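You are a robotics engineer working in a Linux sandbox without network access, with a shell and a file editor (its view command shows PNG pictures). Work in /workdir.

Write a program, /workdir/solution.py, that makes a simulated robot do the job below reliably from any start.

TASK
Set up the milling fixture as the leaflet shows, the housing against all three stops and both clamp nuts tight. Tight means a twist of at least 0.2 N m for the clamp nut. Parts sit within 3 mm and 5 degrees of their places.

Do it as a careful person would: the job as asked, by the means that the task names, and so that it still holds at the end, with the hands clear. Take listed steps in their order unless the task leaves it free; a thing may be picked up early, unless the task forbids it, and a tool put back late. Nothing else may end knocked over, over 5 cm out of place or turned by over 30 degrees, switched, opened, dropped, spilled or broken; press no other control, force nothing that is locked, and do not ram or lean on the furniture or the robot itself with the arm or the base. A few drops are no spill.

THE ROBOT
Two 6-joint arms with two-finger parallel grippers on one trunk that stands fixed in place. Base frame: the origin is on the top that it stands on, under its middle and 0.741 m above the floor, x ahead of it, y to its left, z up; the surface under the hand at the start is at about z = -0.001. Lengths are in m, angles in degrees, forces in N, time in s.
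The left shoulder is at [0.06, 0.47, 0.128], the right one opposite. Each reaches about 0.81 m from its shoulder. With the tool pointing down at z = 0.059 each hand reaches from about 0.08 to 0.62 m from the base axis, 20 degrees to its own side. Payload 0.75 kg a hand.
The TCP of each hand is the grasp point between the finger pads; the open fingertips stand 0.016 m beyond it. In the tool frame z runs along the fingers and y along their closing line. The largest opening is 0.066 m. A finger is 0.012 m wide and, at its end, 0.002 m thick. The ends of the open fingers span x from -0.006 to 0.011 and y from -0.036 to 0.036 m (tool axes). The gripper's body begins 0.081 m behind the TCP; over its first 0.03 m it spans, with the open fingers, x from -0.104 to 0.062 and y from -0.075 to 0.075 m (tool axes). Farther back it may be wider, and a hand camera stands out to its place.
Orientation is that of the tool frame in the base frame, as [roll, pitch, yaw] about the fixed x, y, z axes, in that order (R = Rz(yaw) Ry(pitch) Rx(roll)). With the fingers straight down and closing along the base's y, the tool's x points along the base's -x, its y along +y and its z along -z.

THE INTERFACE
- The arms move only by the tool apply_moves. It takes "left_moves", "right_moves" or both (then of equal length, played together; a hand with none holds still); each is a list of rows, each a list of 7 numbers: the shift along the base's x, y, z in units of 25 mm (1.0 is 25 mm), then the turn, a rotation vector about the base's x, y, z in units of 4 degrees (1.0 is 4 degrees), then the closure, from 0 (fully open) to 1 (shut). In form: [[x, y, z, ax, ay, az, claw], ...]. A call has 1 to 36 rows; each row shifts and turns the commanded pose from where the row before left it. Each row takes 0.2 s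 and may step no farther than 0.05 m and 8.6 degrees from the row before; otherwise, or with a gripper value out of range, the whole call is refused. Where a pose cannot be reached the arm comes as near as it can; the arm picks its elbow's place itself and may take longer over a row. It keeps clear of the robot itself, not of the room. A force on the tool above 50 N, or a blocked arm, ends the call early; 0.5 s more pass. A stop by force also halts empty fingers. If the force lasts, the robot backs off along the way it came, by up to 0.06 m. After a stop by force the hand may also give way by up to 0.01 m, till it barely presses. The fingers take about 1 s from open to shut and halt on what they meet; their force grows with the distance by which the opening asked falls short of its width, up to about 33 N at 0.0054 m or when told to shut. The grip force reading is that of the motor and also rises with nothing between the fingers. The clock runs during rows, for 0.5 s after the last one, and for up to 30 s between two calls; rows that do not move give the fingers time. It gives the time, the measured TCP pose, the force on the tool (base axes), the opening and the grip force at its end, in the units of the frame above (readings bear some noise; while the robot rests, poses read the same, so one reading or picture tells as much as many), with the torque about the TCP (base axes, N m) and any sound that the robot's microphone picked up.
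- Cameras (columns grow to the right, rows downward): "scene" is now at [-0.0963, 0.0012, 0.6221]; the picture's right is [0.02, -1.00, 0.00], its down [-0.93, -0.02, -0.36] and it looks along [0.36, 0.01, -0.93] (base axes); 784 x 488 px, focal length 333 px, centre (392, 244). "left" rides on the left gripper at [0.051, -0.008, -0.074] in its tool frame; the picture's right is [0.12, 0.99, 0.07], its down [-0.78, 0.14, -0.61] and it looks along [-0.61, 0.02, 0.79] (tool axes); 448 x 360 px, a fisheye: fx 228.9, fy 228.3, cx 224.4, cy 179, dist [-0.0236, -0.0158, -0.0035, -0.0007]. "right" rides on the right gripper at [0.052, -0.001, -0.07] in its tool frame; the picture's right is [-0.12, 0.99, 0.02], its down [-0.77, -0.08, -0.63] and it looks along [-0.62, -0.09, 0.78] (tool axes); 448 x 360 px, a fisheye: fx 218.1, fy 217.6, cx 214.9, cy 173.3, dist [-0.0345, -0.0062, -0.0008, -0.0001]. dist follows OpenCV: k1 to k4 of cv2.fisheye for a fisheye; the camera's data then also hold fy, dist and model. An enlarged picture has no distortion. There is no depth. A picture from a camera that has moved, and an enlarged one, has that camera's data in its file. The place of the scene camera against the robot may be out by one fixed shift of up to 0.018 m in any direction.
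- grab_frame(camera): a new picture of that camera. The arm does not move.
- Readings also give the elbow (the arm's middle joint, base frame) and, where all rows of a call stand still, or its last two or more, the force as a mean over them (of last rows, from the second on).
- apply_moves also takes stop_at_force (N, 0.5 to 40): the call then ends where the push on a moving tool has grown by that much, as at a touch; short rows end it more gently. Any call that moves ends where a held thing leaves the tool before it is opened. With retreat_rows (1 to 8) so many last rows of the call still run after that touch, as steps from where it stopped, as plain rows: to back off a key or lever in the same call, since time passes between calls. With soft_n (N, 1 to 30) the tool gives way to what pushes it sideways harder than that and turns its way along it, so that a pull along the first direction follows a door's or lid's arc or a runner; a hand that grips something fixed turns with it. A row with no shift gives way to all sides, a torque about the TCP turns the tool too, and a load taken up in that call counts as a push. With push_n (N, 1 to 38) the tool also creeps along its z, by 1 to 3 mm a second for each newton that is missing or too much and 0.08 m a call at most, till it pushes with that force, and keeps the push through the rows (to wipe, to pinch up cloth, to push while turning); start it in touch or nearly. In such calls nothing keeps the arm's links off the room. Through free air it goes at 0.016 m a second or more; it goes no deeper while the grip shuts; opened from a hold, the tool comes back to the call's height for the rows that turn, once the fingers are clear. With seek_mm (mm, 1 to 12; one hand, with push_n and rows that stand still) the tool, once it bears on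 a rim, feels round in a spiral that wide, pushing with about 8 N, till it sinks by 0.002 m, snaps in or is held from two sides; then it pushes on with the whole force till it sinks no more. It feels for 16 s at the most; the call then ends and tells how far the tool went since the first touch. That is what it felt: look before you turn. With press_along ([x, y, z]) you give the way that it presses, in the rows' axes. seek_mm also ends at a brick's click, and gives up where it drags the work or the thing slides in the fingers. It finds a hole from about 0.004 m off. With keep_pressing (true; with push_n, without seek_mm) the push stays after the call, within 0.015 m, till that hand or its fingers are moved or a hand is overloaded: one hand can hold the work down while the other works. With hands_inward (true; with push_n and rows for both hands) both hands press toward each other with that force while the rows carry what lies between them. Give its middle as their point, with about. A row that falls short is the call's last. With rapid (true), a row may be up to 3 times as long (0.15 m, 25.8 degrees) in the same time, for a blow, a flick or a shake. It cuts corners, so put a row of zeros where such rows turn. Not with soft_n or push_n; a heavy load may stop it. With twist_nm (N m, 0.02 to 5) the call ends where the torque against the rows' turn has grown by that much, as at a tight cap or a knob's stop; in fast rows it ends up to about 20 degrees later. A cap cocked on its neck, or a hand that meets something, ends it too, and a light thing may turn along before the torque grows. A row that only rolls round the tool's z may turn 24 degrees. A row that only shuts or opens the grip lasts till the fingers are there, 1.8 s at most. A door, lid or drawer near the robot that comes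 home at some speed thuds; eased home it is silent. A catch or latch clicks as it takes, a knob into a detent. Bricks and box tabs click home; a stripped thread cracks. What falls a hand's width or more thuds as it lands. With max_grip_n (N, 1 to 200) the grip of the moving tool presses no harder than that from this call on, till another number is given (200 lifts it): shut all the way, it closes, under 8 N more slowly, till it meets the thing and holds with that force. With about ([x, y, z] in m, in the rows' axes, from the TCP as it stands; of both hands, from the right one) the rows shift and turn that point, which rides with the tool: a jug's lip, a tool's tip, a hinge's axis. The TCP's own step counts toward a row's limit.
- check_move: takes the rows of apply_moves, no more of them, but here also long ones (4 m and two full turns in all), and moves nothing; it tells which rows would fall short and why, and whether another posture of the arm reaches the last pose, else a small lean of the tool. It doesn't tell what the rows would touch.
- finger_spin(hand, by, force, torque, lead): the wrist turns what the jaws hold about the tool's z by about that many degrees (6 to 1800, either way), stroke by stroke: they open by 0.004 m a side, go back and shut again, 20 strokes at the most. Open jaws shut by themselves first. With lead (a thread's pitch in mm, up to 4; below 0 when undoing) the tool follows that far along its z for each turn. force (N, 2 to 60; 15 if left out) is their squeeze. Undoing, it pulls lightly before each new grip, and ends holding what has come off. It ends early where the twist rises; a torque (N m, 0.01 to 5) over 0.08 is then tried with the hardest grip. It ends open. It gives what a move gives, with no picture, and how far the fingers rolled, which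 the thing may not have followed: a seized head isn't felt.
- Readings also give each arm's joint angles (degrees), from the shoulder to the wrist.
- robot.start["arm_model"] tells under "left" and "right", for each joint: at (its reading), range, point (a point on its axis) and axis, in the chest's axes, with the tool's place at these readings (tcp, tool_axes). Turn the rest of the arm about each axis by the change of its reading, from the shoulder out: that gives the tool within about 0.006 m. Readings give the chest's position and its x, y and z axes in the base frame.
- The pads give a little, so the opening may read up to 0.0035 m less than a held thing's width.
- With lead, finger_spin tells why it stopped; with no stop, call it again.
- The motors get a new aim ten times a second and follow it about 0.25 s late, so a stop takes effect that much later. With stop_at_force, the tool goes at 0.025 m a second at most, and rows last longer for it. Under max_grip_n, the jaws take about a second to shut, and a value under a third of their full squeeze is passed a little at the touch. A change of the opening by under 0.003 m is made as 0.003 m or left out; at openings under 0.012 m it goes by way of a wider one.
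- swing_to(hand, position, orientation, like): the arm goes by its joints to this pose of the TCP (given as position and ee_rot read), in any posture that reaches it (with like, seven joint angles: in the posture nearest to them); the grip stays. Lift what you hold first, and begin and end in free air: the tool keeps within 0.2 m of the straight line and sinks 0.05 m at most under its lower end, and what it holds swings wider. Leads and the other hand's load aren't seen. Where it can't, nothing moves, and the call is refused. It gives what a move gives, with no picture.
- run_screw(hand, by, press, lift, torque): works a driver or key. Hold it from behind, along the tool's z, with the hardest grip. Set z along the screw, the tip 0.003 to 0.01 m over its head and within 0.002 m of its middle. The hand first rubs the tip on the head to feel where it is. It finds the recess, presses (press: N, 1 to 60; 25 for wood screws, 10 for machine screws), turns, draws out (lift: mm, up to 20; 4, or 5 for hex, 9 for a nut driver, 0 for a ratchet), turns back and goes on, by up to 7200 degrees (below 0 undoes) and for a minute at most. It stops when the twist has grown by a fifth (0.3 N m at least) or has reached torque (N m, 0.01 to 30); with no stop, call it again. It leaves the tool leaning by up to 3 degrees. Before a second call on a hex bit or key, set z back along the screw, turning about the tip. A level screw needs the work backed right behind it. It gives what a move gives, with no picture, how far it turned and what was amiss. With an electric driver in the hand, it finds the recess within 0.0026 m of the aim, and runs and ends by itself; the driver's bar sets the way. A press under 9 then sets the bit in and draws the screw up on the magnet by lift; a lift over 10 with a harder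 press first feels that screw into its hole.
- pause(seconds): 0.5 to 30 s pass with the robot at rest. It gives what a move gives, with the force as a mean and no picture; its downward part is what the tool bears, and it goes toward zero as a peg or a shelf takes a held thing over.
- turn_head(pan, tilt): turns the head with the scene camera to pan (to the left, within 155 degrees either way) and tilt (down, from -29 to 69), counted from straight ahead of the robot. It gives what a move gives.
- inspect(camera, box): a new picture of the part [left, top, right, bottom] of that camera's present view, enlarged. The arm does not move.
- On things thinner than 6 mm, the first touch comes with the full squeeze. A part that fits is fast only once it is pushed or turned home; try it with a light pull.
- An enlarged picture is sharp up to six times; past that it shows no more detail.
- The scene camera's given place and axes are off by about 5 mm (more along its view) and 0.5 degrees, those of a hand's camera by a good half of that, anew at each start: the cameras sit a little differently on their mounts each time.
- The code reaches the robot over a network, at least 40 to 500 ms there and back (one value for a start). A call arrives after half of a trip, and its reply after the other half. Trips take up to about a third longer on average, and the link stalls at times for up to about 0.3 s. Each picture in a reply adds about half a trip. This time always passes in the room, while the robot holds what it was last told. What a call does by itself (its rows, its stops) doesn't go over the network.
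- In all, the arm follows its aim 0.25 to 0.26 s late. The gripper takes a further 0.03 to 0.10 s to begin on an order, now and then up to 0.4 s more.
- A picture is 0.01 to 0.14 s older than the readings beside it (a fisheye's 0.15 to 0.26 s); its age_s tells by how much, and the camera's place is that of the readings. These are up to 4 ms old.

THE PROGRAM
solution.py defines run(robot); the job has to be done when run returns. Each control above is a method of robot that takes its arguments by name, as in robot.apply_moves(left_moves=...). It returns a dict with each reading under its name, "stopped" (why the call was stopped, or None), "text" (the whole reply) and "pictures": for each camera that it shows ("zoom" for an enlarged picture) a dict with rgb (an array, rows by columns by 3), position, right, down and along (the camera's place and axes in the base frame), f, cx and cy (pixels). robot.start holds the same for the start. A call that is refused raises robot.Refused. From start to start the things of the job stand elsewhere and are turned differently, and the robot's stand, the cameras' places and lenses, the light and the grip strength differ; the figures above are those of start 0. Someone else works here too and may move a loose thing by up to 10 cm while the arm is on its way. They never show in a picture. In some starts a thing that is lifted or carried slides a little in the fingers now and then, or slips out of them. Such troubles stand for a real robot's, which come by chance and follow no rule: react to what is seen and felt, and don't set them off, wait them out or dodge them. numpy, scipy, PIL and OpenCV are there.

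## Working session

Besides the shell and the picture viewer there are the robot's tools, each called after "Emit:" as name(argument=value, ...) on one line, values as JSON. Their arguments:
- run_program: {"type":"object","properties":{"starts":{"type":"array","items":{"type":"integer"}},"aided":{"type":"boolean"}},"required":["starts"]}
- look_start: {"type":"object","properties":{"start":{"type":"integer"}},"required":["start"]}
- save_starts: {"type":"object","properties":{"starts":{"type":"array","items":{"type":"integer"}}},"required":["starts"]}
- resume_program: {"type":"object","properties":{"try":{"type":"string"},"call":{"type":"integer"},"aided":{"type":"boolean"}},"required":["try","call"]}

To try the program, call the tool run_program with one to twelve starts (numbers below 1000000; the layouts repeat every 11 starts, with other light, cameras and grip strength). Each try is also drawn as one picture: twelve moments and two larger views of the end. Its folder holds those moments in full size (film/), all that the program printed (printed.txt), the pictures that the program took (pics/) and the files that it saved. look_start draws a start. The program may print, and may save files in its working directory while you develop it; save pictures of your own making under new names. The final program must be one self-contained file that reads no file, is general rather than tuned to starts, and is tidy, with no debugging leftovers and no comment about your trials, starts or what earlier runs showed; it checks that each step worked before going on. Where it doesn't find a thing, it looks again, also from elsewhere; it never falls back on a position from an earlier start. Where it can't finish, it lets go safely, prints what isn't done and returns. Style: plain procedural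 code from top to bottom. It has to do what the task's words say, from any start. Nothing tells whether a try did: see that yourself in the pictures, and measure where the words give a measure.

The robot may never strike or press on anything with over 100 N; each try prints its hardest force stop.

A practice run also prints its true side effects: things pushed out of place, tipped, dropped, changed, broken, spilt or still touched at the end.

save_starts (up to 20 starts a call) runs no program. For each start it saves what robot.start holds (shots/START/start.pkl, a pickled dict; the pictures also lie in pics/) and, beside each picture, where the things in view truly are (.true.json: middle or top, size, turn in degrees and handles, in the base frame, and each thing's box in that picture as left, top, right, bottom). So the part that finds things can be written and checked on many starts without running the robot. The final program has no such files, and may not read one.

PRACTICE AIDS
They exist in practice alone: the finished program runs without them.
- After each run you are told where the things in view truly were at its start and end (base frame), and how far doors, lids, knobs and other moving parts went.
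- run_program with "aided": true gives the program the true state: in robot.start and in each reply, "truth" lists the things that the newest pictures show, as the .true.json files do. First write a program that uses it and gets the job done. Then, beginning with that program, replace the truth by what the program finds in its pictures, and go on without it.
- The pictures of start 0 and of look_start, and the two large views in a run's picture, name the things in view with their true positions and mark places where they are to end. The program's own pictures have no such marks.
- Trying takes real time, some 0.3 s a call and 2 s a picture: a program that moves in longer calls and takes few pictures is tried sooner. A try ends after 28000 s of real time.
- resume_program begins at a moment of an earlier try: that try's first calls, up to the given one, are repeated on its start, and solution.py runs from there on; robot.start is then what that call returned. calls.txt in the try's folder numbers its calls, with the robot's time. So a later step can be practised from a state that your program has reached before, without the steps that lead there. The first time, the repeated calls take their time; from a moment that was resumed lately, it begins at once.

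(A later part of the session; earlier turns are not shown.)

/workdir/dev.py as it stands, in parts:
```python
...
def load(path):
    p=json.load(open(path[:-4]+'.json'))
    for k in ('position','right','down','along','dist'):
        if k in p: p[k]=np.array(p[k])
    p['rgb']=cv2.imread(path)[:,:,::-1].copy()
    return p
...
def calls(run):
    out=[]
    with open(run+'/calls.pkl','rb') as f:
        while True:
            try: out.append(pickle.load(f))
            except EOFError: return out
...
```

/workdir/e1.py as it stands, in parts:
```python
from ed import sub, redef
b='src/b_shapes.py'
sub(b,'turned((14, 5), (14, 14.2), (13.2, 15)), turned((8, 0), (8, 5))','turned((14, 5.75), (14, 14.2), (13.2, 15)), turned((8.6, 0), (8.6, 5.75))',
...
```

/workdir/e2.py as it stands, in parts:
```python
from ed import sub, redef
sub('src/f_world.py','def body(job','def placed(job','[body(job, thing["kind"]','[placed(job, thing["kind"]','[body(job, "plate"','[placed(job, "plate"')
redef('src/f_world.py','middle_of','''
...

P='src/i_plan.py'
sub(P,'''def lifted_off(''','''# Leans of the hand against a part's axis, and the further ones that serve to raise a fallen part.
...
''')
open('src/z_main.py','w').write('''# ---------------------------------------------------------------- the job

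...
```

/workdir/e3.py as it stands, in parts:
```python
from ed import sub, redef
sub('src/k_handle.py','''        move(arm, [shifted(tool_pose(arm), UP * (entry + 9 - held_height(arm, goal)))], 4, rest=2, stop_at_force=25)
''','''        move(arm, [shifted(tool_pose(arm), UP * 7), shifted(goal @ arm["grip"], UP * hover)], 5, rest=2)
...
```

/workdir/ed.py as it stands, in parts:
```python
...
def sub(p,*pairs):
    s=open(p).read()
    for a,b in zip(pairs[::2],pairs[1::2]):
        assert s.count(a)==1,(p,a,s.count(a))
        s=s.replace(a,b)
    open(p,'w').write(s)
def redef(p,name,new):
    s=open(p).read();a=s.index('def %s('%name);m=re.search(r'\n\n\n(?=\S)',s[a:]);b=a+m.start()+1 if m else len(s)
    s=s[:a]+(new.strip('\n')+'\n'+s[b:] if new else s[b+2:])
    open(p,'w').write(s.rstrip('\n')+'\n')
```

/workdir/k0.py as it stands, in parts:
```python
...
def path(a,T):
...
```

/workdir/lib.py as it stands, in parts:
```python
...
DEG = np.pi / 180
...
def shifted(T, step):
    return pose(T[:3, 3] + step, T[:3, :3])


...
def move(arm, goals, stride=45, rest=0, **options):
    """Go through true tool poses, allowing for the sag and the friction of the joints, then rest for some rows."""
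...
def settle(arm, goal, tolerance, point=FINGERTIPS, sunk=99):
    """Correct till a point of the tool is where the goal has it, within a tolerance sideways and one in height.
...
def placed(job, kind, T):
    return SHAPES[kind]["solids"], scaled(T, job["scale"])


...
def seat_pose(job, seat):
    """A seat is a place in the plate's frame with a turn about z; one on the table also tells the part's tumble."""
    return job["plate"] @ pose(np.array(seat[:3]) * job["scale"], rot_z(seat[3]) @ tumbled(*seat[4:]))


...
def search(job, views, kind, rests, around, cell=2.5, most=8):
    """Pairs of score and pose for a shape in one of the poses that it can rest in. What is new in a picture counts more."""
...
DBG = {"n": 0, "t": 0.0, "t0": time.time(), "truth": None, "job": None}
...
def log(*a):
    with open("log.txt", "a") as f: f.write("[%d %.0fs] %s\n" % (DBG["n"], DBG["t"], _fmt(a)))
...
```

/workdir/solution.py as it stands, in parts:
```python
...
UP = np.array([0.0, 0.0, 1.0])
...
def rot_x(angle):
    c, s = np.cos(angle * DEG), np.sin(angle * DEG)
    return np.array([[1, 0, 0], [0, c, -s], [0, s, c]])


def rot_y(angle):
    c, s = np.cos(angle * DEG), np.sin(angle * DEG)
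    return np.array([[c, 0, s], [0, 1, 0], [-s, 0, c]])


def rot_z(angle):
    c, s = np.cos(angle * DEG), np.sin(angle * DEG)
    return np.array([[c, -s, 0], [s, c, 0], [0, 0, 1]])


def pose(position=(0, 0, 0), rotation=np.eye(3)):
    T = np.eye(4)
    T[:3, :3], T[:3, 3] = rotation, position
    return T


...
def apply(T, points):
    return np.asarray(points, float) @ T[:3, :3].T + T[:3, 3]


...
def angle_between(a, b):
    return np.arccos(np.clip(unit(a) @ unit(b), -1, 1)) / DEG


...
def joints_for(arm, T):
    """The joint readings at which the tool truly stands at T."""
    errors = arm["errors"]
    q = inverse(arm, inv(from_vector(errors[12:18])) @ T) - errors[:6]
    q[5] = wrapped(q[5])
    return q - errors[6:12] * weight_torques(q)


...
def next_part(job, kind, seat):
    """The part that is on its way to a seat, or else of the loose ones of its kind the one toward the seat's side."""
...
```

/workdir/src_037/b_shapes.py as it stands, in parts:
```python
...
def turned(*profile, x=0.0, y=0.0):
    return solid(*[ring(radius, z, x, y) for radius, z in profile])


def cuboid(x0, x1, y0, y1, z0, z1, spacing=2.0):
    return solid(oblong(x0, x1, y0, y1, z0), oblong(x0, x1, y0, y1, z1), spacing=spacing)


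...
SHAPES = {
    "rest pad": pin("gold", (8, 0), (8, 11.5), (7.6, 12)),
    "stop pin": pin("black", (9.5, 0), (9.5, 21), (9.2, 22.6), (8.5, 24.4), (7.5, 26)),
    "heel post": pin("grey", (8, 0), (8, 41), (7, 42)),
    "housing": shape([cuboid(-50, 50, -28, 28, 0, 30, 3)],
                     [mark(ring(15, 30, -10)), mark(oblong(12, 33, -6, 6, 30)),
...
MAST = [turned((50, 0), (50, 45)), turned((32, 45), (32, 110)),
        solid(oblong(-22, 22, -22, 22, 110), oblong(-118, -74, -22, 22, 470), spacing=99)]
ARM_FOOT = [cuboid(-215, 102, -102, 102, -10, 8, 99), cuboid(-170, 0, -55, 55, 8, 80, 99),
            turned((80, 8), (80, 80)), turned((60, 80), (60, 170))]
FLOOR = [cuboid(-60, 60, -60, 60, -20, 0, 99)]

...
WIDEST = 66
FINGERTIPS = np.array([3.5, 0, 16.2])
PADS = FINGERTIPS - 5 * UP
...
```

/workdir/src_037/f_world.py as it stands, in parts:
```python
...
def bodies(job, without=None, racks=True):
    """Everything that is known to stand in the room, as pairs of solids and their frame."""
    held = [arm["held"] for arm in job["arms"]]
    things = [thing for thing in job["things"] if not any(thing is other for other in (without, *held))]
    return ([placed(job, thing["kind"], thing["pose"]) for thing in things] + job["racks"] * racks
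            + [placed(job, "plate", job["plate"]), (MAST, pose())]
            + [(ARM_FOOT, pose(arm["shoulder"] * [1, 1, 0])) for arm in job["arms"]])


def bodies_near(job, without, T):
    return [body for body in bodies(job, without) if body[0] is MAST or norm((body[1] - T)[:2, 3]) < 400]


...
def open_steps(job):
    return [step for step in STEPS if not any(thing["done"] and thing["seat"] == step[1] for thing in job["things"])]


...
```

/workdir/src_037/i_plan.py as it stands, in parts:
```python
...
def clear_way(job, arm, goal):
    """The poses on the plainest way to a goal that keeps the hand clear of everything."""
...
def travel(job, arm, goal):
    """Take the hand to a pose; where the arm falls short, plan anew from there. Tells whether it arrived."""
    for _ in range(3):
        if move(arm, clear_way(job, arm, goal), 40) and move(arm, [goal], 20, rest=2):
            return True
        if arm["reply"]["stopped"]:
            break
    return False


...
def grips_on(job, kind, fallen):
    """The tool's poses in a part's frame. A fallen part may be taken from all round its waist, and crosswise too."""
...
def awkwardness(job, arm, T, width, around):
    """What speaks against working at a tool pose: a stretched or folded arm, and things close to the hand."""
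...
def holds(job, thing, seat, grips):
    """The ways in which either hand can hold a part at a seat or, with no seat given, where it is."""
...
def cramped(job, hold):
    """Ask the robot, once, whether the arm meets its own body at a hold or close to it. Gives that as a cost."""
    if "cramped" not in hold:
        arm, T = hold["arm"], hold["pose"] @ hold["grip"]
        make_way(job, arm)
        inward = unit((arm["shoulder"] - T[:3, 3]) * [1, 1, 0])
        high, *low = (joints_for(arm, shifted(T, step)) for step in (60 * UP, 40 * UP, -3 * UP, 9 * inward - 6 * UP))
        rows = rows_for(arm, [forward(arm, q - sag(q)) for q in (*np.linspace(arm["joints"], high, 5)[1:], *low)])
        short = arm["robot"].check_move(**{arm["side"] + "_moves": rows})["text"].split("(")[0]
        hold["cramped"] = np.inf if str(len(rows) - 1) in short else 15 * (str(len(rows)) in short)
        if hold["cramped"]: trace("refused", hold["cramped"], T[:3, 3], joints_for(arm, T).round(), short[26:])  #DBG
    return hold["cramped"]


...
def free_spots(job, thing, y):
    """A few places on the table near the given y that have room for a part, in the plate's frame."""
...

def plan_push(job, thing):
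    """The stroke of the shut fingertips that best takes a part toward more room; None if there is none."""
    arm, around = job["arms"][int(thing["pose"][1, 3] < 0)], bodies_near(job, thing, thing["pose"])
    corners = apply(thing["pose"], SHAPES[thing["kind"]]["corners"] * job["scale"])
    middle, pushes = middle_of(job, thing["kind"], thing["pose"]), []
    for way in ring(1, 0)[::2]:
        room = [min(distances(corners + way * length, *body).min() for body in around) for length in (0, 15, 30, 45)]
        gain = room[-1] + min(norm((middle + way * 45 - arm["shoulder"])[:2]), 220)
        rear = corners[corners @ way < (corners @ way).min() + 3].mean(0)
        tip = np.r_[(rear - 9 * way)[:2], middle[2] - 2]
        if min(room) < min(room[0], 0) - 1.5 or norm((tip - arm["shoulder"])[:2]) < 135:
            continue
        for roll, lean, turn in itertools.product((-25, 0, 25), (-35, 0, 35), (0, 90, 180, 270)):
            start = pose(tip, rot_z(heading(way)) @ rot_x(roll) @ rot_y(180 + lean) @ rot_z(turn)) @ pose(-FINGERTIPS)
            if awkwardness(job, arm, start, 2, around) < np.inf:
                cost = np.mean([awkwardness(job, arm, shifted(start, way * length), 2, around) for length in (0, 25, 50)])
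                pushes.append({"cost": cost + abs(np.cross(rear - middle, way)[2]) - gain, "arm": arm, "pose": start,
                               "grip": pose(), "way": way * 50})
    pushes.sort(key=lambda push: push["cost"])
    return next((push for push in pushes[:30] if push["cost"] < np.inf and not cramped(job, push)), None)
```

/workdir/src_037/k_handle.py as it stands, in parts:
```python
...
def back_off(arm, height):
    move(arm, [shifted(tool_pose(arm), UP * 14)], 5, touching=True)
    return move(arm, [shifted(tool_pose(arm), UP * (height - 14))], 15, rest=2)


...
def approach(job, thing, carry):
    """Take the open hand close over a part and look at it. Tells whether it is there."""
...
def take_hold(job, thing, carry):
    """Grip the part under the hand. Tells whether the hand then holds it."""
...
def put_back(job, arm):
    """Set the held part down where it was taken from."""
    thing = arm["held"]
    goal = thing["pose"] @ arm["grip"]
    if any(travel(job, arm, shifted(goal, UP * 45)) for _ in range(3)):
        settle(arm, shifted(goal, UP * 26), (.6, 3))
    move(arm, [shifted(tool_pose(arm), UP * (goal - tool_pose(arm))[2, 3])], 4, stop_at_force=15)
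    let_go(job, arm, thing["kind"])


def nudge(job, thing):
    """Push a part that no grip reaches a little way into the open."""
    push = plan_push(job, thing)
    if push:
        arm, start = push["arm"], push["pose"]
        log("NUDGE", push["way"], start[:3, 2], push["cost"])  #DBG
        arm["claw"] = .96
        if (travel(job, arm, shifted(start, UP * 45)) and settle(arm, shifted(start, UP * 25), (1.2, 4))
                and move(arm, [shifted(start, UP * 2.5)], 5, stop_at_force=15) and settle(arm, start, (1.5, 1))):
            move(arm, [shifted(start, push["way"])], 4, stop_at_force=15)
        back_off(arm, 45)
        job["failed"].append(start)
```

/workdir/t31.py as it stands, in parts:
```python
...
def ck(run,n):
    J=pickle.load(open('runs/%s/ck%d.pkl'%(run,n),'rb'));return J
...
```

```bash
cd /workdir && cp final_037.py solution.py; cut -c7- runs/039_start1/log.txt
```

```text
 3 0 az 0 lean 0 [130, 130, 120, 115, 0, 0]
 3 0 az 0 lean 20 [105, 105, 110, 110, 95, 0]
 3 0 az 0 lean 40 [95, 100, 105, 105, 100, 0]
 3 0 az 0 lean 55 [0, 95, 105, 105, 100, 0]
 3 0 az -45 lean 0 [135, 135, 125, 120, 0, 0]
 3 0 az -45 lean 20 [110, 110, 115, 115, 0, 0]
 3 0 az -45 lean 40 [95, 105, 115, 115, 105, 0]
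 3 0 az -45 lean 55 [85, 100, 115, 115, 105, 0]
 3 0 az -90 lean 0 [155, 130, 125, 115, 110, 0]
 3 0 az -90 lean 20 [105, 110, 110, 110, 105, 0]
 3 0 az -90 lean 40 [90, 100, 110, 110, 105, 0]
 3 0 az -90 lean 55 [0, 95, 110, 110, 105, 0]
 32 0 az 0 lean 0 [130, 130, 120, 115, 0, 0]
 32 0 az 0 lean 20 [105, 110, 110, 110, 100, 0]
 32 0 az 0 lean 40 [95, 100, 110, 110, 100, 0]
 32 0 az 0 lean 55 [0, 95, 110, 110, 105, 0]
 32 0 az -45 lean 0 [135, 135, 125, 120, 0, 0]
 32 0 az -45 lean 20 [110, 110, 115, 115, 0, 0]
 32 0 az -45 lean 40 [95, 105, 115, 115, 105, 0]
 32 0 az -45 lean 55 [85, 100, 115, 115, 105, 0]
 32 0 az -90 lean 0 [155, 130, 120, 115, 110, 0]
 32 0 az -90 lean 20 [105, 110, 110, 110, 105, 0]
 32 0 az -90 lean 40 [90, 100, 110, 110, 105, 0]
 32 0 az -90 lean 55 [0, 95, 110, 110, 105, 0]
 66 0 az 0 lean 0 [130, 130, 120, 115, 0, 0]
 66 0 az 0 lean 20 [105, 105, 110, 110, 100, 0]
 66 0 az 0 lean 40 [90, 100, 110, 110, 100, 0]
 66 0 az 0 lean 55 [0, 95, 110, 110, 105, 0]
 66 0 az -45 lean 0 [125, 125, 120, 115, 85, 0]
 66 0 az -45 lean 20 [105, 105, 110, 110, 0, 0]
 66 0 az -45 lean 40 [90, 100, 110, 110, 100, 0]
 66 0 az -45 lean 55 [0, 95, 110, 110, 100, 0]
 66 0 az -90 lean 0 [155, 125, 120, 115, 110, 0]
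 66 0 az -90 lean 20 [105, 105, 110, 110, 105, 0]
 66 0 az -90 lean 40 [90, 100, 110, 110, 105, 0]
 66 0 az -90 lean 55 [0, 90, 110, 110, 105, 0]
 32 60 az 0 lean 0 [150, 150, 145, 130, 85, 0]
 32 60 az 0 lean 20 [125, 125, 120, 120, 95, 0]
 32 60 az 0 lean 40 [110, 110, 115, 115, 95, 0]
 32 60 az 0 lean 55 [100, 110, 110, 110, 100, 0]
 32 60 az -45 lean 0 [160, 160, 150, 140, 90, 0]
 32 60 az -45 lean 20 [135, 135, 130, 130, 95, 0]
 32 60 az -45 lean 40 [115, 120, 125, 125, 100, 0]
 32 60 az -45 lean 55 [105, 115, 120, 120, 105, 0]
 32 60 az -90 lean 0 [175, 155, 150, 135, 120, 0]
 32 60 az -90 lean 20 [125, 125, 125, 125, 90, 0]
 32 60 az -90 lean 40 [110, 115, 120, 120, 90, 0]
 32 60 az -90 lean 55 [105, 110, 115, 115, 95, 0]
```

```bash
cd /workdir; for d in runs/03[1-6]_start*; do if grep -q "NO PLAN" $d/log.txt; then echo "== $d"; grep -h "NO PLAN\|NUDGE\|GAVE UP" $d/log.txt | tr -s ' ' | cut -c1-100 | awk '{k=$3 $5; c[k]++; if (c[k]<=4) print}'; fi; done; ls -d runs/032_start[0125]/ck* runs/032_start3/ck* | sed 's/runs.032_//; s/.pkl//' | tr '\n' ' ' | cut -c1-1500
```

```text
== runs/031_start4
[213 296s] NO PLAN rest pad 2 163 [170. 389.25 8.44] up [-1. -0. -0.01]
[231 362s] NO PLAN rest pad 2 163 [170.19 389.37 8.79] up [-1. -0.01 -0.02]
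[249 428s] NO PLAN rest pad 2 163 [170.15 389.56 8.55] up [-1. 0. 0.01]
[267 494s] NO PLAN rest pad 2 163 [170.08 389.23 8.37] up [-1. -0. 0.01]
[403 950s] GAVE UP rest pad
[601 1628s] GAVE UP rest pad
[1446 2945s] NO PLAN strap 0 97 [145.99 200.21 11.45] up [-0. -0.04 -1. ]
[1461 2983s] NO PLAN strap 0 97 [146. 200.09 11.64] up [-0. -0.04 -1. ]
[1476 3025s] NO PLAN strap 0 97 [145.67 200.29 11.21] up [-0. -0.04 -1. ]
[1491 3068s] NO PLAN strap 0 97 [145.97 199.96 11.33] up [-0.01 -0.03 -1. ]
[1596 3352s] GAVE UP strap
== runs/031_start6
[687 1367s] NO PLAN heel post 0 146 [ 415.97 -255.04 9.82] up [-1. -0.02 0. ]
[702 1420s] NO PLAN heel post 0 146 [ 415.82 -255.06 9.78] up [-1. -0.02 0. ]
[717 1475s] NO PLAN heel post 0 146 [ 415.81 -254.95 9.83] up [-1. -0.01 0. ]
[732 1528s] NO PLAN heel post 0 146 [ 415.87 -254.93 9.53] up [-1. 0.02 0. ]
[852 1970s] GAVE UP heel post
[1657 3896s] GAVE UP nut
== runs/031_start7
[1168 2523s] GAVE UP heel post
[1302 2751s] NO PLAN strap 0 84 [-112.18 -371.26 -4.76] up [0. 0. 1.]
[1922 4014s] GAVE UP nut
== runs/031_start8
[282 410s] NO PLAN rest pad 0 145 [260. 250.1 0.28] up [-1. 0. -0.01]
[297 447s] NO PLAN rest pad 0 145 [259.82 250. 0.02] up [-1. -0. -0.01]
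[312 485s] NO PLAN rest pad 0 145 [260.05 249.97 -0.09] up [-1. 0. 0.]
[327 523s] NO PLAN rest pad 0 145 [260.06 250.2 0.11] up [-1. -0. 0.]
[447 819s] GAVE UP rest pad
[1345 2389s] NO PLAN strap 0 106 [263.13 -28.62 8.62] up [ 0. -0.2 -0.98]
[1366 2461s] NO PLAN strap 0 106 [259.59 -25.25 13.39] up [ 0. -0.13 -0.99]
[1387 2534s] NO PLAN strap 0 106 [259.62 -25.63 13.09] up [ 0.01 -0.14 -0.99]
[1416 2635s] NO PLAN strap 0 106 [265.69 53.42 7.66] up [ 0.01 -0.04 -1. ]
[1546 3069s] GAVE UP strap
== runs/031_start9
[1179 2698s] GAVE UP setting block
[1318 2985s] NO PLAN strap 0 86 [165.37 237.68 -4.92] up [-0. 0.05 1. ]
[1333 3029s] NO PLAN strap 0 88 [202.32 298.63 6.9 ] up [-0.01 0.01 -1. ]
[1348 3068s] NO PLAN strap 0 88 [202.13 298.6 6.87] up [-0.01 0.02 -1. ]
[1363 3107s] NO PLAN strap 0 88 [202.21 298.33 6.6 ] up [-0.01 0.01 -1. ]
[1483 3421s] GAVE UP strap
== runs/032_start0
[190 288s] NO PLAN rest pad 0 166 [ 94.08 299.7 6.27] up [-0.98 -0.01 0.21]
[210 334s] NO PLAN rest pad 0 166 [ 94.09 299.8 6.01] up [-0.97 -0.01 0.23]
[230 381s] NO PLAN rest pad 0 166 [ 94.2 299.84 6.15] up [-0.97 -0. 0.22]
[250 429s] NO PLAN rest pad 0 166 [ 94. 299.88 6.06] up [-0.98 -0.01 0.22]
[410 804s] GAVE UP rest pad
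== runs/032_start1
[128 141s] NO PLAN rest pad 19 187 [ 58.2 344.72 -0.28] up [-0.97 0.03 0.24]
[144 141s] NUDGE [ -0. -50. 0.] [ 0.35 0.57 -0.74] -173.93
[182 217s] NO PLAN rest pad 14 187 [ 57.77 345.06 -1.33] up [-0.96 0.02 0.27]
[248 283s] NO PLAN rest pad 21 187 [ 57.82 344.43 0.04] up [-0.96 0. 0.28]
[266 283s] NUDGE [ -0. -50. 0.] [ 0.35 0.57 -0.74] -172.60
[307 358s] NO PLAN rest pad 18 187 [ 58.06 344.84 -0.58] up [-0.96 0.02 0.29]
[395 425s] NUDGE [ -0. -50. 0.] [ 0.35 0.57 -0.74] -165.70
[455 503s] NUDGE [ -0. -50. 0.] [ 0.35 0.57 -0.74] -165.99
[802 941s] GAVE UP rest pad
== runs/032_start15
[1144 1960s] NO PLAN strap 0 110 [ 172.65 -160.47 7.65] up [ 0.01 -0.15 -0.99]
[1162 2009s] NO PLAN strap 0 110 [ 172.16 -160.41 8.04] up [ 0.02 -0.17 -0.98]
[1163 2009s] NUDGE [ 35.36 -35.36 0. ] [ 0. -0. -1.] -242.48
[1192 2078s] NO PLAN strap 0 110 [ 204.01 -194.41 8.64] up [ 0.01 -0.17 -0.99]
[1193 2078s] NUDGE [-35.36 -35.36 0. ] [-0. -0. -1.] -239.58
== runs/032_start2
[184 285s] NO PLAN rest pad 0 114 [111.61 347.63 4.59] up [-1. 0.01 -0. ]
[213 332s] NO PLAN rest pad 0 114 [111.88 347.35 5.03] up [-1. 0.01 -0.01]
[242 380s] NO PLAN rest pad 0 114 [111.72 347.77 4.45] up [-1. 0.01 -0.01]
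[271 428s] NO PLAN rest pad 0 114 [111.57 347.66 4.95] up [-1. 0.01 -0. ]
[505 807s] GAVE UP rest pad
== runs/032_start3
[504 822s] NO PLAN stop pin 0 234 [ 86.24 191.36 6.72] up [-1. -0.03 0.02]
[505 822s] NUDGE [19.13 46.19 0. ] [-0.39 0.16 -0.91] -219.29
[535 888s] NO PLAN stop pin 0 234 [100.93 237.56 6.37] up [-1. -0. -0.01]
[536 888s] NUDGE [ -0. -50. 0.] [-0.42 -0. -0.91] -223.79
[727 1218s] NO PLAN stop pin 18 69 [ 42.39 317.04 16.7 ] up [-0.87 -0.02 -0.5 ]
[729 1218s] NUDGE [-19.13 -46.19 0. ] [ 0.22 0.53 -0.82] -191.91
[772 1312s] NO PLAN stop pin 18 69 [ 42.49 317.86 16.44] up [-0.87 -0. -0.5 ]
[776 1312s] NUDGE [-19.13 -46.19 0. ] [ 0.54 0.4 -0.74] -190.68
[1760 2867s] NO PLAN nut 0 7 [65.75 19.25 11.19] up [-1. -0. -0.05]
[1810 2913s] NO PLAN nut 0 7 [65.37 19.46 11.07] up [-1. -0. -0.04]
[1811 2913s] NUDGE [ 19.13 -46.19 0. ] [-0.39 -0.16 -0.91] -225.97
[1913 3163s] NO PLAN nut 0 7 [ 73.73 -25.63 9.69] up [-1. -0. 0.04]
[1961 3229s] NO PLAN nut 0 7 [ 73.69 -26.04 9.05] up [-1. -0.01 0.02]
[2321 3740s] GAVE UP nut
== runs/032_start5
[376 590s] NO PLAN stop pin 0 156 [ 98.13 245.99 6.48] up [-1. -0.01 -0.04]
[377 590s] NUDGE [-19.13 -46.19 0. ] [ 0.39 -0.16 -0.91] -215.86
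== runs/034_start39
[598 774s] NO PLAN strap 0 95 [-114.45 -368.18 -0.13] up [0. 0. 1.]
[678 1083s] NO PLAN strap 0 100 [76.66 90.54 11.67] up [ 0. -1. 0.]
[883 1883s] NO PLAN strap 0 100 [76.69 90.64 11.68] up [ 0. -1. 0.]
[966 2213s] NO PLAN strap 0 100 [76.7 90.65 11.68] up [ 0. -1. 0.]
[1075 2653s] NUDGE [-19.13 46.19 0. ] [-0. 0. -1.] -227.41
start0/ck116 start0/ck155 start0/ck190 start0/ck210 start0/ck230 start0/ck250 start0/ck270 start0/ck290 start0/ck310 start0/ck330 start0/ck350 start0/ck370 start0/ck390 start0/ck77 start1/ck109 start1/ck168 start1/ck227 start1/ck289 start1/ck353 start1/ck418 start1/ck479 start1/ck543 start1/ck606 start1/ck667 start1/ck732 start1/ck75 start2/ck116 start2/ck150 start2/ck184 start2/ck213 start2/ck242 start2/ck271 start2/ck301 start2/ck330 start2/ck359 start2/ck388 start2/ck417 start2/ck447 start2/ck476 start2/ck77 start3/ck1028 start3/ck1067 start3/ck1104 start3/ck112 start3/ck1140 start3/ck1199 start3/ck1207 start3/ck1245 start3/ck1274 start3/ck1311 start3/ck1348 start3/ck1387 start3/ck1411 start3/ck143 start3/ck1497 start3/ck1599 start3/ck1626 start3/ck1634 start3/ck1644 start3/ck1711 start3/ck1719 start3/ck1727 start3/ck1737 start3/ck178 start3/ck1789 start3/ck1890 start3/ck1938 start3/ck1986 start3/ck2034 start3/ck207 start3/ck2081 start3/ck2129 start3/ck2177 start3/ck2225 start3/ck2273 start3/ck2321 start3/ck2384 start3/ck2392 start3/ck2400 start3/ck2410 start3/ck2463 start3/ck247 start3/ck285 start3/ck320 start3/ck356 start3/ck394 start3/ck430 start3/ck467 start3/ck504 start3/ck535 start3/ck564 start3/ck592 start3/ck634 start3/ck671 start3/ck709 start3/ck754 start3/ck77 start3/ck805 start3/ck835 start3/ck867 start3/ck898 start3/ck953 start3/ck991 start5/ck1024 start5/ck1055 start5/ck1091 start5/ck111 start5/ck1129 start5/ck1166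 start5/ck1214 start5/ck1224 start5/ck1232 sta
```

```bash
cd /workdir && python3 - <<'E'
from ed import sub, redef
sub('src/b_shapes.py','''ARM_FOOT = [cuboid(-215, 102, -102, 102, -10, 8, 99), cuboid(-170, 0, -55, 55, 8, 80, 99),
            turned((80, 8), (80, 80)), turned((60, 80), (60, 170))]
''','''ARM_FOOT = [cuboid(-185, 0, -60, 60, -10, 70, 99), turned((96, -10), (96, 8)),
            turned((80, 8), (80, 80)), turned((60, 80), (60, 170))]
SOLE = [cuboid(-215, 102, -102, 102, -10, 8, 99)]
''')
sub('src/f_world.py','''            + [(ARM_FOOT, pose(arm["shoulder"] * [1, 1, 0])) for arm in job["arms"]])''','''            + [(solids, pose(arm["shoulder"] * [1, 1, 0])) for arm in job["arms"] for solids in (ARM_FOOT, SOLE)])''',
'''    return [body for body in bodies(job, without) if body[0] is MAST or norm((body[1] - T)[:2, 3]) < 400]''',
'''    """What may be in the way of a hand at work near T; the feet's thin soles aren't, and parts may lie on them."""
    return [(solids, frame) for solids, frame in bodies(job, without)
            if solids is MAST or solids is not SOLE and norm((frame - T)[:2, 3]) < 400]''')
open('src/i_plan.py','a').write('''

def plan_pinch(job, thing):
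    """The best pinch, from any side, with which a hand can take a part out to a free spot; None if there is none."""
    form, around, pinches = SHAPES[thing["kind"]], bodies_near(job, thing, thing["pose"]), []
    points = apply(thing["pose"], form["edges"][:, :3] * job["scale"])
    arm, middle = job["arms"][int(thing["pose"][1, 3] < 0)], apply(thing["pose"], form["solids"][0]["middle"] * job["scale"])
    for yaw, lean, roll in itertools.product(range(0, 360, 10), (-48, -36, -20, 0, 20, 36), (-15, 0, 15)):
        T = pose(middle, rot_z(yaw) @ rot_x(roll) @ rot_y(180 + lean)) @ pose(-PADS - 2 * UP)
        local = apply(inv(T), points)
        across = local[np.abs(local[:, 0] - PADS[0]) < 16, 1]
        T, span = T @ pose((0, (across.min() + across.max()) / 2, 0)), np.ptp(across)
        cost = awkwardness(job, arm, T, span + 9, around) if span < WIDEST - 9 else np.inf
        if cost < np.inf:
            cost += awkwardness(job, arm, T @ pose(-25 * UP), span + 9, around) + span / 2 + abs(roll) / 5
            pinches.append({"cost": cost, "arm": arm, "pose": T, "grip": pose(), "span": span, "dbg": (yaw, lean, roll)})
    pinches.sort(key=lambda pinch: pinch["cost"])
    return pinches
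''')
E
python3 build.py; cp final_037.py solution.py; cat t45.py; cat > t69.py <<'E'
from t31 import *
import time
lib.log=lib.trace=lambda *a:None
for a in sys.argv[1:]:
    r,n=a.split(':');run='%s_start%s'%tuple(r.split('_'))
    c=max(int(os.path.basename(f)[2:-4]) for f in glob.glob('runs/'+run+'/ck*') if int(os.path.basename(f)[2:-4])<=int(n))
    J=ck(run,c);J['failed']=[];kind,seat=open_steps(J)[0];t=next_part(J,kind,seat);t0=time.time()
    P=plan_pinch(J,t);arm=J['arms'][int(t['pose'][1,3]<0)]
    H=holds(J,t,None,grips_on(J,kind,True))
    print(r,c,kind,t['pose'][:3,3].round(),'r %.0f'%norm((t['pose'][:3,3]-arm['shoulder'])[:2]),'holds',len(H),'pinches',len(P),'%.0fs'%(time.time()-t0))
    for p in P[:3]: print('     %.0f'%p['cost'],p['dbg'],'span %.0f'%p['span'],joints_for(arm,p['pose']).round(),'tip r %.0f'%norm((apply(p['pose'],FINGERTIPS)-arm['shoulder'])[:2]),'askew %.0f'%(90-angle_between(p['pose'][:3,1],t['pose'][:3,2])))
E
python3 t69.py 031_4:213 031_4:1446 031_6:687 031_8:282 032_0:190 032_1:128 032_15:1144 032_2:184 032_3:504 032_3:535 032_3:727 032_3:1760 032_3:1913 032_5:376
```

```text
from t31 import *
import time
for a in sys.argv[1:]:
    r,n=a.split(':');J=ck('%s_start%s'%tuple(r.split('_')),int(n));t=J['things'][-1];seat=open_steps(J)[0][1]
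    for i in range(3):
        if plan_carry(J,t,seat): break
        t0=time.time();p=plan_push(J,t)
        if not p: print('no push');break
        print(' push',p['way'],p['pose'][:3,2],apply(p['pose'],FINGERTIPS)-middle_of(J,t['kind'],t['pose']),joints_for(p['arm'],p['pose']).round(),'%.0fs'%(time.time()-t0));t['pose']=shifted(t['pose'],p['way']*.8)
031_4 211 rest pad [170. 389.   8.] r 137 holds 14 pinches 79 1s
     11 (290, 20, 0) span 15 [-44.   1. 139.   3.  62.  19.] tip r 130 askew 1
     11 (280, 20, 0) span 16 [-48.  -1. 140.   6.  61.  24.] tip r 130 askew -9
     12 (300, 20, 0) span 17 [-41.   1. 138.   1.  62.  14.] tip r 129 askew 11
031_4 1446 strap [146. 200.  11.] r 283 holds 0 pinches 0 0s
031_6 687 heel post [ 416. -255.   10.] r 416 holds 0 pinches 0 1s
031_8 282 rest pad [260. 250.   0.] r 297 holds 0 pinches 11 1s
     22 (270, 20, 0) span 28 [-54.  27. 105.   8.  67.  29.] tip r 301 askew 47
     23 (80, -20, 0) span 29 [ -55.   25.  109.   11.   64. -144.] tip r 300 askew -57
     24 (70, -20, 0) span 29 [ -56.   23.  111.   14.   62. -138.] tip r 299 askew -67
032_0 190 rest pad [ 94. 300.   6.] r 173 holds 0 pinches 4 1s
     32 (170, 20, 0) span 26 [-105.   -6.  145.   30.   46.   71.] tip r 174 askew -78
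     35 (170, 36, 0) span 26 [-122.    4.  144.   44.   54.   42.] tip r 174 askew -78
     37 (350, -36, 0) span 26 [-120.    2.  145.   44.   55. -136.] tip r 174 askew 78
032_1 109 rest pad [ 58. 345.  -0.] r 125 holds 19 pinches 139 1s
     11 (340, 36, 0) span 17 [-56.  11. 138. -18.  63. -20.] tip r 128 askew -2
     12 (330, 20, 0) span 18 [-69.  -1. 143. -10.  56. -29.] tip r 128 askew 7
     12 (320, 20, 0) span 20 [-73.   0. 141.  -8.  56. -24.] tip r 128 askew 17
032_15 1144 strap [ 173. -160.    8.] r 329 holds 0 pinches 0 0s
032_2 184 rest pad [112. 348.   5.] r 133 holds 0 pinches 5 1s
     20 (270, 20, 0) span 26 [-75.   1. 138.   3.  58.  11.] tip r 129 askew -69
     21 (280, 20, 0) span 26 [-71.   2. 138.   1.  58.   6.] tip r 128 askew -59
     23 (260, 20, 0) span 25 [-78.   1. 139.   6.  57.  16.] tip r 131 askew -79
032_3 504 stop pin [ 86. 191.   7.] r 280 holds 0 pinches 9 1s
     30 (350, 20, 0) span 39 [-71.  18. 118. -22.  56. -48.] tip r 273 askew 81
     31 (350, 36, 0) span 39 [-63.  26. 113. -31.  68. -36.] tip r 272 askew 81
     31 (170, -20, 0) span 39 [-72.  17. 119. -22.  56. 131.] tip r 273 askew -81
032_3 535 stop pin [101. 238.   6.] r 236 holds 0 pinches 7 1s
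     29 (350, 20, 0) span 39 [-66.  12. 127. -21.  55. -43.] tip r 227 askew 64
     31 (170, -20, 0) span 39 [-67.  11. 127. -21.  55. 136.] tip r 227 askew -64
     32 (350, 36, 0) span 39 [-57.  21. 121. -28.  66. -30.] tip r 227 askew 64
032_3 709 stop pin [ 42. 317.  17.] r 154 holds 19 pinches 96 1s
     13 (160, 0, 0) span 19 [-104.  -13.  146.   -1.   46.   95.] tip r 151 askew -1
     14 (170, 0, 0) span 22 [-104.  -12.  146.   -1.   46.   85.] tip r 152 askew -10
     14 (340, 0, 0) span 19 [-101.  -12.  146.   -1.   46.  -82.] tip r 151 askew 1
032_3 1737 nut [66. 19. 11.] r 451 holds 0 pinches 0 1s
032_3 1890 nut [ 74. -26.  10.] r 444 holds 0 pinches 6 1s
     31 (20, 20, 15) span 26 [77. 37. 86. 30. 60. 36.] tip r 448 askew 43
     33 (10, 20, 15) span 27 [77. 35. 91. 32. 54. 43.] tip r 449 askew 33
     35 (120, -36, 0) span 27 [ 78.  27. 108.  58.  29. -93.] tip r 451 askew 36
032_5 376 stop pin [ 98. 246.   6.] r 227 holds 0 pinches 43 1s
     22 (200, 20, 0) span 30 [-99.  12. 126.  20.  55.  48.] tip r 237 askew 39
     24 (200, 36, 0) span 33 [-108.   21.  121.   29.   66.   34.] tip r 236 askew 39
     24 (20, -20, 0) span 30 [ -98.   11.  127.   21.   55. -131.] tip r 237 askew -39
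```

```bash
cd /workdir; cat > t70.py <<'E'
import pickle,glob,re,collections
C=collections.Counter();ex=[]
for d in sorted(glob.glob('runs/03[0-6]_start*')):
    f=open(d+'/calls.pkl','rb');S=[]
    while True:
        try: n,k,kw,o=pickle.load(f)
        except Exception: break
        if k=='check_move':
            r=' '.join(re.findall(r'\d+',o['text'].split('(')[0]));C[(d[5:8]>'032',r)]+=1
        elif k=='apply_moves' and 'out of reach' in o['text']:
            S.append((n,len(list(kw.values())[0]),re.search(r'can: (.*?)\)',o['text']).group(1).replace("the arm would meet the robot's",'')));ex.append(o['text'])
    if S: print(d,len(S),S[:3])
for k in sorted(C): print(k,C[k])
print(ex[-1][:700])
E
python3 t70.py | cut -c1-330
```

```text
runs/030_start4 31 [(934, 12, 'row 2 (row 2: joint 5 at its end (1 is at the shoulder'), (938, 14, 'row 7 (row 7: joint 5 at its end (1 is at the shoulder'), (941, 2, 'row 1 (row 1: joint 5 at its end (1 is at the shoulder')]
runs/032_start1 19 [(146, 6, 'row 2 (row 2:  body; short by 0.008 m and 0.0 degrees'), (148, 6, 'row 2 (row 2:  body; short by 0.006 m and 0.0 degrees'), (150, 6, 'row 3 (row 3:  body; short by 0.007 m and 0.0 degrees')]
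runs/032_start3 1 [(1393, 5, 'row 3 (row 3:  body; short by 0.009 m and 0.0 degrees')]
(False, '') 2205
(False, '1 2 3 4 5 6 7') 10
(False, '2 3 4 5 6 7') 7
(False, '3 4 5 6 7') 86
(False, '4 5 6 7') 502
(False, '4 6 7') 2
(False, '5') 2
(False, '5 6 7') 99
(False, '6') 11
(False, '6 7') 72
(False, '7') 54
(True, '') 2439
(True, '2 3 4') 1
(True, '4') 1
(True, '4 5 6 7') 12
(True, '5 6 7') 44
(True, '6 7') 30
(True, '7') 22
t: 2444.5
left_position: [0.2688, 0.3972, 0.2684]
left_ee_rot: [-179.5, 0.0, -178.9]
left_ft_force: [1.0, -0.3, -0.4]
left_torque: [0.04, 0.05, 0.04]
left_grip_width: 0.0264
left_finger_force: 0.1
left_joint angles: [18.8, -25.6, 0.0, 107.2, 0.5, 98.3, 19.9]
left_elbow: [-0.012, 0.494, 0.4243]
right_position: [0.2104, -0.4388, 0.0404]
right_ee_rot: [-178.0, 0.4, 94.5]
right_ft_force: [0.1, 0.3, 0.6]
right_torque: [-0.01, 0.01, 0.0]
right_grip_width: 0.0371
right_finger_force: 0.1
right_joint angles: [11.8, -25.7, 0.0, 153.5, -0.1, 54.2, 97.3]
right_elbow: [-0.0151, -0.4861, 0.4242]
right hand out of reach, approached as far as the arm can: row 3 (row 3: the arm would meet the robot's body; s
```

```bash
cd /workdir && python3 - <<'E'
from ed import sub, redef
redef('src/i_plan.py','plan_pinch','''def plan_pinch(job, thing):
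    """The best pinch, from any side, that takes a part out of a tight spot to a free one; None if there is none."""
    arm, T, pinches = job["arms"][int(thing["pose"][1, 3] < 0)], thing["pose"], []
    solids, frame = placed(job, thing["kind"], T)
    points, around = apply(frame, SHAPES[thing["kind"]]["edges"][:, :3]), bodies_near(job, thing, T)
    for piece, yaw, lean, roll in itertools.product(solids, range(0, 360, 10), (-48, -36, -20, 0, 20, 36), (-15, 0, 15)):
        tool = pose(apply(frame, piece["middle"]), rot_z(yaw) @ rot_x(roll) @ rot_y(180 + lean)) @ pose(-PADS - 2 * UP)
        along, across = (apply(inv(tool), points) - PADS).T[:2]
        across = across[np.abs(along) < 9]
        tool, span = tool @ pose((0, (across.min() + across.max()) / 2, 0)), np.ptp(across)
        askew = np.arccos(min(1, np.abs(tool[:3, 1] @ T[:3, :3]).max())) / DEG
        cost = awkwardness(job, arm, tool, span + 10, around) if span < WIDEST - 10 else np.inf
        pinches.append({"cost": cost + (askew + abs(roll)) / 4 + 5 * (piece is not solids[0]), "arm": arm, "pose": T,
                        "grip": inv(T) @ tool, "span": span})
    pinch = first_with_room(job, pinches)
    rests = [pose((*seat_pose(job, (*spot, 0, 0))[:2, 3], T[2, 3] + job["table"] - points[:, 2].min()), rot_z(yaw) @ T[:3, :3])
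             for spot in free_spots(job, thing, 150 * np.sign(T[1, 3])) for yaw in range(0, 360, 30)]
    costs = [awkwardness(job, arm, U @ pinch["grip"], WIDEST, bodies_near(job, thing, U)) for U in rests if pinch]
    if min(costs, default=np.inf) == np.inf:
        return None
    log("PINCH", pinch["cost"], "span", pinch["span"], "at", apply(pinch["grip"], PADS), "closing", pinch["grip"][:3, 1], joints_for(arm, T @ pinch["grip"]).round(), "to", rests[np.argmin(costs)][:3, 3], min(costs))  #DBG
    return {"arm": arm, "grip": pinch["grip"], "from": pinch, "rest": rests[np.argmin(costs)]}
''')
sub('src/i_plan.py','''def plan_push(job, thing):''','''def first_with_room(job, ways):
    """Of the least awkward holds, the first at which the arm keeps clear of its own body; None if there is none."""
    ways = sorted((hold for hold in ways if hold["cost"] < np.inf), key=lambda hold: hold["cost"])
    return next((hold for hold in ways[:60] if not cramped(job, hold)), None)


def plan_push(job, thing):''','''    pushes.sort(key=lambda push: push["cost"])
    return next((push for push in pushes[:30] if push["cost"] < np.inf and not cramped(job, push)), None)
''','''    return first_with_room(job, pushes)
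''','''np.inf if str(len(rows) - 1) in short else 15 * (str(len(rows)) in short)''','''sum(cost for row, cost in (("5", np.inf), ("6", np.inf), ("7", 15)) if row in short)''',
'''        if move(arm, clear_way(job, arm, goal), 40) and move(arm, [goal], 20, rest=2):
            return True
''','''        if move(arm, clear_way(job, arm, goal), 40):
            return move(arm, [goal], 20, rest=2)
''','where the arm falls short, plan anew','where the arm falls short on the way, plan anew')
redef('src/k_handle.py','nudge','''def nudge(job, thing):
    """Push a part a little way into the open."""
    push = plan_push(job, thing)
    if push:
        arm, start = push["arm"], push["pose"]
        log("NUDGE", push["way"], start[:3, 2], push["cost"])  #DBG
        arm["claw"] = .96
        if (travel(job, arm, shifted(start, UP * 45)) and settle(arm, shifted(start, UP * 25), (1.2, 4))
                and move(arm, [shifted(start, UP * 2.5)], 5, stop_at_force=15) and settle(arm, start, (1.5, 1))):
            move(arm, [shifted(start, push["way"])], 4, stop_at_force=15)
        back_off(arm, 45)
        job["failed"].append(start)


def fish_out(job, thing):
    """Get a part that no proper grip reaches out of its tight spot: lift it by a pinch if can be, else push it."""
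    pinch = plan_pinch(job, thing)
    if not pinch:
        nudge(job, thing)
    elif approach(job, thing, pinch) and take_hold(job, thing, pinch):
        back_off(pinch["arm"], 30)
        thing["pose"] = pinch["rest"]
        put_back(job, pinch["arm"])
    else:
        job["failed"].append(pinch["from"]["pose"] @ pinch["grip"])
''')
sub('src/k_handle.py','"""Set the held part down where it was taken from."""','"""Set the held part down where it is noted to rest."""')
sub('src/z_main.py','nudge(job, thing)','fish_out(job, thing)')
E
cat > x12.py <<'E'
_open = open_steps
def work(job, _work=work):
    global open_steps
    first = _open(job)[0]; job["failed"] = []
    for k, v in (("twists", {}), ("presses", 0), ("checked", False)): job.setdefault(k, v)
    for a in job["arms"]: a.setdefault("wall", pose((0, -590, 0)))
    open_steps = lambda job: [s for s in _open(job) if s == first]
    _work(job)
def final_report(job): log("END", len(open_steps(job)))
def gap_report(job): pass
E
python3 build.py x12.py; cat > t69.py <<'E'
from t31 import *
import time
lib.trace=lambda *a:None
lib.cramped=lambda j,h:norm((apply(h['pose']@h['grip'],FINGERTIPS)-h['arm']['shoulder'])[:2])<125
for a in sys.argv[1:]:
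    r,n=a.split(':');run='%s_start%s'%tuple(r.split('_'))
    c=max(int(os.path.basename(f)[2:-4]) for f in glob.glob('runs/'+run+'/ck*') if int(os.path.basename(f)[2:-4])<=int(n))
    J=ck(run,c);J['failed']=[];kind,seat=open_steps(J)[0];t=next_part(J,kind,seat);t0=time.time()
    print(r,c,kind,t['pose'][:3,3].round(),end=' ');P=plan_pinch(J,t)
    if not P: print()
E
python3 t69.py 031_4:213 031_4:1446 031_6:687 031_8:282 032_0:190 032_1:128 032_15:1144 032_2:184 032_3:504 032_3:535 032_3:727 032_3:1760 032_3:1913 032_5:376 | tr -s ' ' | sed 's/\(\.[0-9]\)[0-9]*/\1/g'
printf "032_start0 190\n032_start1 109\n032_start2 184\n031_start4 211\n031_start8 282\n032_start3 504\n032_start5 376\n" > resume.txt
```

```text
031_4 211 rest pad [170. 389. 8.] PINCH 3.4 span 15.1 at [-1.8 0.0 6.6] closing [ 0. -1. 0.0] [-44. 1. 139. 3. 62. 19.] to [360. 146. 7.3] 3.6
031_4 1446 strap [146. 200. 11.] 
031_6 687 heel post [ 416. -255. 10.] PINCH 22.2 span 53.1 at [-1.9 3.0 20.4] closing [-0.0 0.3 -0.9] [ 33. 25. 105. -15. 33. 47.] to [ 360. -130. 8.8] 2.9
031_8 282 rest pad [260. 250. 0.] PINCH 14.2 span 29.1 at [-1.8 -3.5 1.8 ] closing [ 0.0 -0.3 -0.9] [ -56. 23. 111. 14. 62. -138.] to [372. 146. 0.0] 2.9
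032_0 190 rest pad [ 94. 300. 6.] PINCH 21.4 span 25.8 at [-3.3 0.3 0.6 ] closing [-0.2 -0.0 -0.9] [-105. -6. 145. 30. 46. 71.] to [288. 182. 5.8] 2.6
032_1 109 rest pad [ 58. 345. -0.] PINCH 3.4 span 16.8 at [-1.2 0.1 9.5] closing [ 0.0 1. -0.0] [-56. 11. 138. -18. 63. -20.] to [324. 122. -0.5] 3.1
032_15 1144 strap [ 173. -160. 8.] 
032_2 184 rest pad [112. 348. 5.] PINCH 11.8 span 25.9 at [-1.8 -1.7 0.9 ] closing [-0. -0.3 -0.9] [-75. 1. 138. 3. 58. 11.] to [240. 182. 4.8] 4.1
032_3 504 stop pin [ 86. 191. 7.] PINCH 11.9 span 39.3 at [-2.0 1.0 6.8] closing [ 0.0 -0.1 0.9] [-71. 18. 118. -22. 56. -48.] to [252. 182. 6.3] 2.9
032_3 535 stop pin [101. 238. 6.] PINCH 13.3 span 39.6 at [-1.9 -4.5 5.5] closing [-0.0 -0.2 0.9] [-62. 11. 128. -23. 53. -48.] to [120. 182. 6.5] 2.6
032_3 709 stop pin [ 42. 317. 17.] PINCH 3.2 span 18.7 at [-1.7 0.0 17.3] closing [-0.0 1. -0.0] [-104. -13. 146. -1. 46. 95.] to [264. 86. 16.1] 1.4
032_3 1737 nut [66. 19. 11.] 
032_3 1890 nut [ 74. -26. 10.] PINCH 17.9 span 28.1 at [-1.8 -2.8 3.4 ] closing [ 0.0 -0.9 0.4] [78. 40. 80. 22. 67. 66.] to [ 72. -154. 10.5] 0.6
032_5 376 stop pin [ 98. 246. 6.] PINCH 10.4 span 40.3 at [-1.6 -3.8 8.5] closing [-0.0 0.3 0.9] [-82. 4. 132. -1. 45. 109.] to [ 72. 146. 6.2] 1.4
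```

Emit:
resume_program(try="032_start0", call=190, aided=true)

```text
start 0: the program ran to its end; ended at 954 s after 304 calls; force stops 0; side effects: none; picture: runs/040_start0/film.png
truly, at the start (base frame, m): fixture plate middle [0.202, 0.007, 0.04], turned -85.0 degrees; rest pad middle [0.136, 0.337, 0.018], turned 147.0 degrees; rest pad middle [0.221, 0.249, 0.018], turned -45.0 degrees; rest pad middle [0.116, 0.243, 0.018], turned 106.0 degrees; stop pin middle [0.217, 0.344, 0.024], turned -6.0 degrees; stop pin middle [0.219, 0.297, 0.024], turned -167.0 degrees; stop pin middle [0.126, 0.29, 0.024], turned 90.0 degrees; heel post middle [0.309, -0.182, 0.032], turned 157.0 degrees; heel post middle [0.312, -0.23, 0.032], turned 26.0 degrees; setting block middle [0.316, -0.297, 0.025], turned 93.0 degrees; bearing housing middle [0.186, -0.215, 0.013], turned -73.0 degrees; strap clamp middle [0.059, -0.222, 0.005], turned -77.0 degrees; strap clamp middle [0.192, -0.346, 0.005], turned -121.0 degrees; clamp nut middle [0.035, 0.28, 0.006], turned -123.0 degrees; clamp nut middle [0.039, 0.124, 0.006], turned -87.0 degrees; leaflet middle [0.437, 0.117, 0.135], turned -96.0 degrees
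truly, at the end (base frame, m): fixture plate middle [0.202, 0.007, 0.04], turned -85.0 degrees; rest pad middle [0.096, 0.299, 0.006], turned -35.0 degrees; rest pad middle [0.216, 0.044, 0.02], turned -12.0 degrees; rest pad middle [0.116, 0.244, 0.018], turned 107.0 degrees; stop pin middle [0.217, 0.344, 0.024], turned -6.0 degrees; stop pin middle [0.219, 0.296, 0.024], turned -167.0 degrees; stop pin middle [0.125, 0.291, 0.024], turned 91.0 degrees; heel post middle [0.309, -0.182, 0.032], turned 157.0 degrees; heel post middle [0.312, -0.23, 0.032], turned 26.0 degrees; setting block middle [0.316, -0.297, 0.025], turned 93.0 degrees; bearing housing middle [0.186, -0.215, 0.013], turned -73.0 degrees; strap clamp middle [0.059, -0.222, 0.005], turned -77.0 degrees; strap clamp middle [0.192, -0.346, 0.005], turned -121.0 degrees; clamp nut middle [0.035, 0.28, 0.006], turned -123.0 degrees; clamp nut middle [0.039, 0.124, 0.006], turned -87.0 degrees; stop block middle [0.219, 0.296, 0.009], turned -87.0 degrees
Not done: the rest pad at (-38, -18) mm on the plate.
```

Emit:
resume_program(try="032_start1", call=109, aided=true)

```text
start 1: the program ran to its end; ended at 376 s after 145 calls; force stops 0; side effects: none; picture: runs/041_start1/film.png
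truly, at the start (base frame, m): fixture plate middle [0.181, 0.053, 0.036], turned -82.0 degrees; rest pad middle [0.174, 0.353, 0.013], turned -122.0 degrees; rest pad middle [0.154, 0.306, 0.013], turned -112.0 degrees; rest pad middle [0.135, 0.258, 0.013], turned 99.0 degrees; stop pin middle [0.288, 0.307, 0.02], turned 177.0 degrees; stop pin middle [0.294, 0.256, 0.02], turned 154.0 degrees; stop pin middle [0.301, 0.205, 0.02], turned 82.0 degrees; heel post middle [0.371, -0.126, 0.028], turned -73.0 degrees; heel post middle [0.369, -0.177, 0.028], turned 25.0 degrees; setting block middle [0.365, -0.249, 0.021], turned 87.0 degrees; bearing housing middle [0.191, -0.263, 0.008], turned -88.0 degrees; strap clamp middle [0.019, -0.117, -0.001], turned -97.0 degrees; strap clamp middle [0.102, -0.295, -0.001], turned -106.0 degrees; clamp nut middle [0.008, 0.314, 0.0], turned -56.0 degrees; clamp nut middle [0.01, 0.173, 0.0], turned -104.0 degrees; heel block middle [0.368, -0.198, 0.003], turned -93.0 degrees
truly, at the end (base frame, m): fixture plate middle [0.181, 0.053, 0.036], turned -82.0 degrees; rest pad middle [0.174, 0.353, 0.013], turned -122.0 degrees; rest pad middle [0.194, 0.094, 0.015], turned 42.0 degrees; rest pad middle [0.134, 0.258, 0.013], turned 99.0 degrees; stop pin middle [0.288, 0.307, 0.02], turned 177.0 degrees; stop pin middle [0.294, 0.256, 0.02], turned 154.0 degrees; stop pin middle [0.301, 0.205, 0.02], turned 82.0 degrees; heel post middle [0.371, -0.126, 0.028], turned -73.0 degrees; heel post middle [0.369, -0.177, 0.028], turned 25.0 degrees; setting block middle [0.365, -0.249, 0.021], turned 87.0 degrees; bearing housing middle [0.191, -0.263, 0.008], turned -88.0 degrees; strap clamp middle [0.019, -0.117, -0.001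], turned -97.0 degrees; strap clamp middle [0.102, -0.295, -0.001], turned -106.0 degrees; clamp nut middle [0.01, 0.253, 0.0], turned -55.0 degrees; clamp nut middle [0.01, 0.173, 0.0], turned -104.0 degrees; stop block middle [0.294, 0.256, 0.003], turned -83.0 degrees
```

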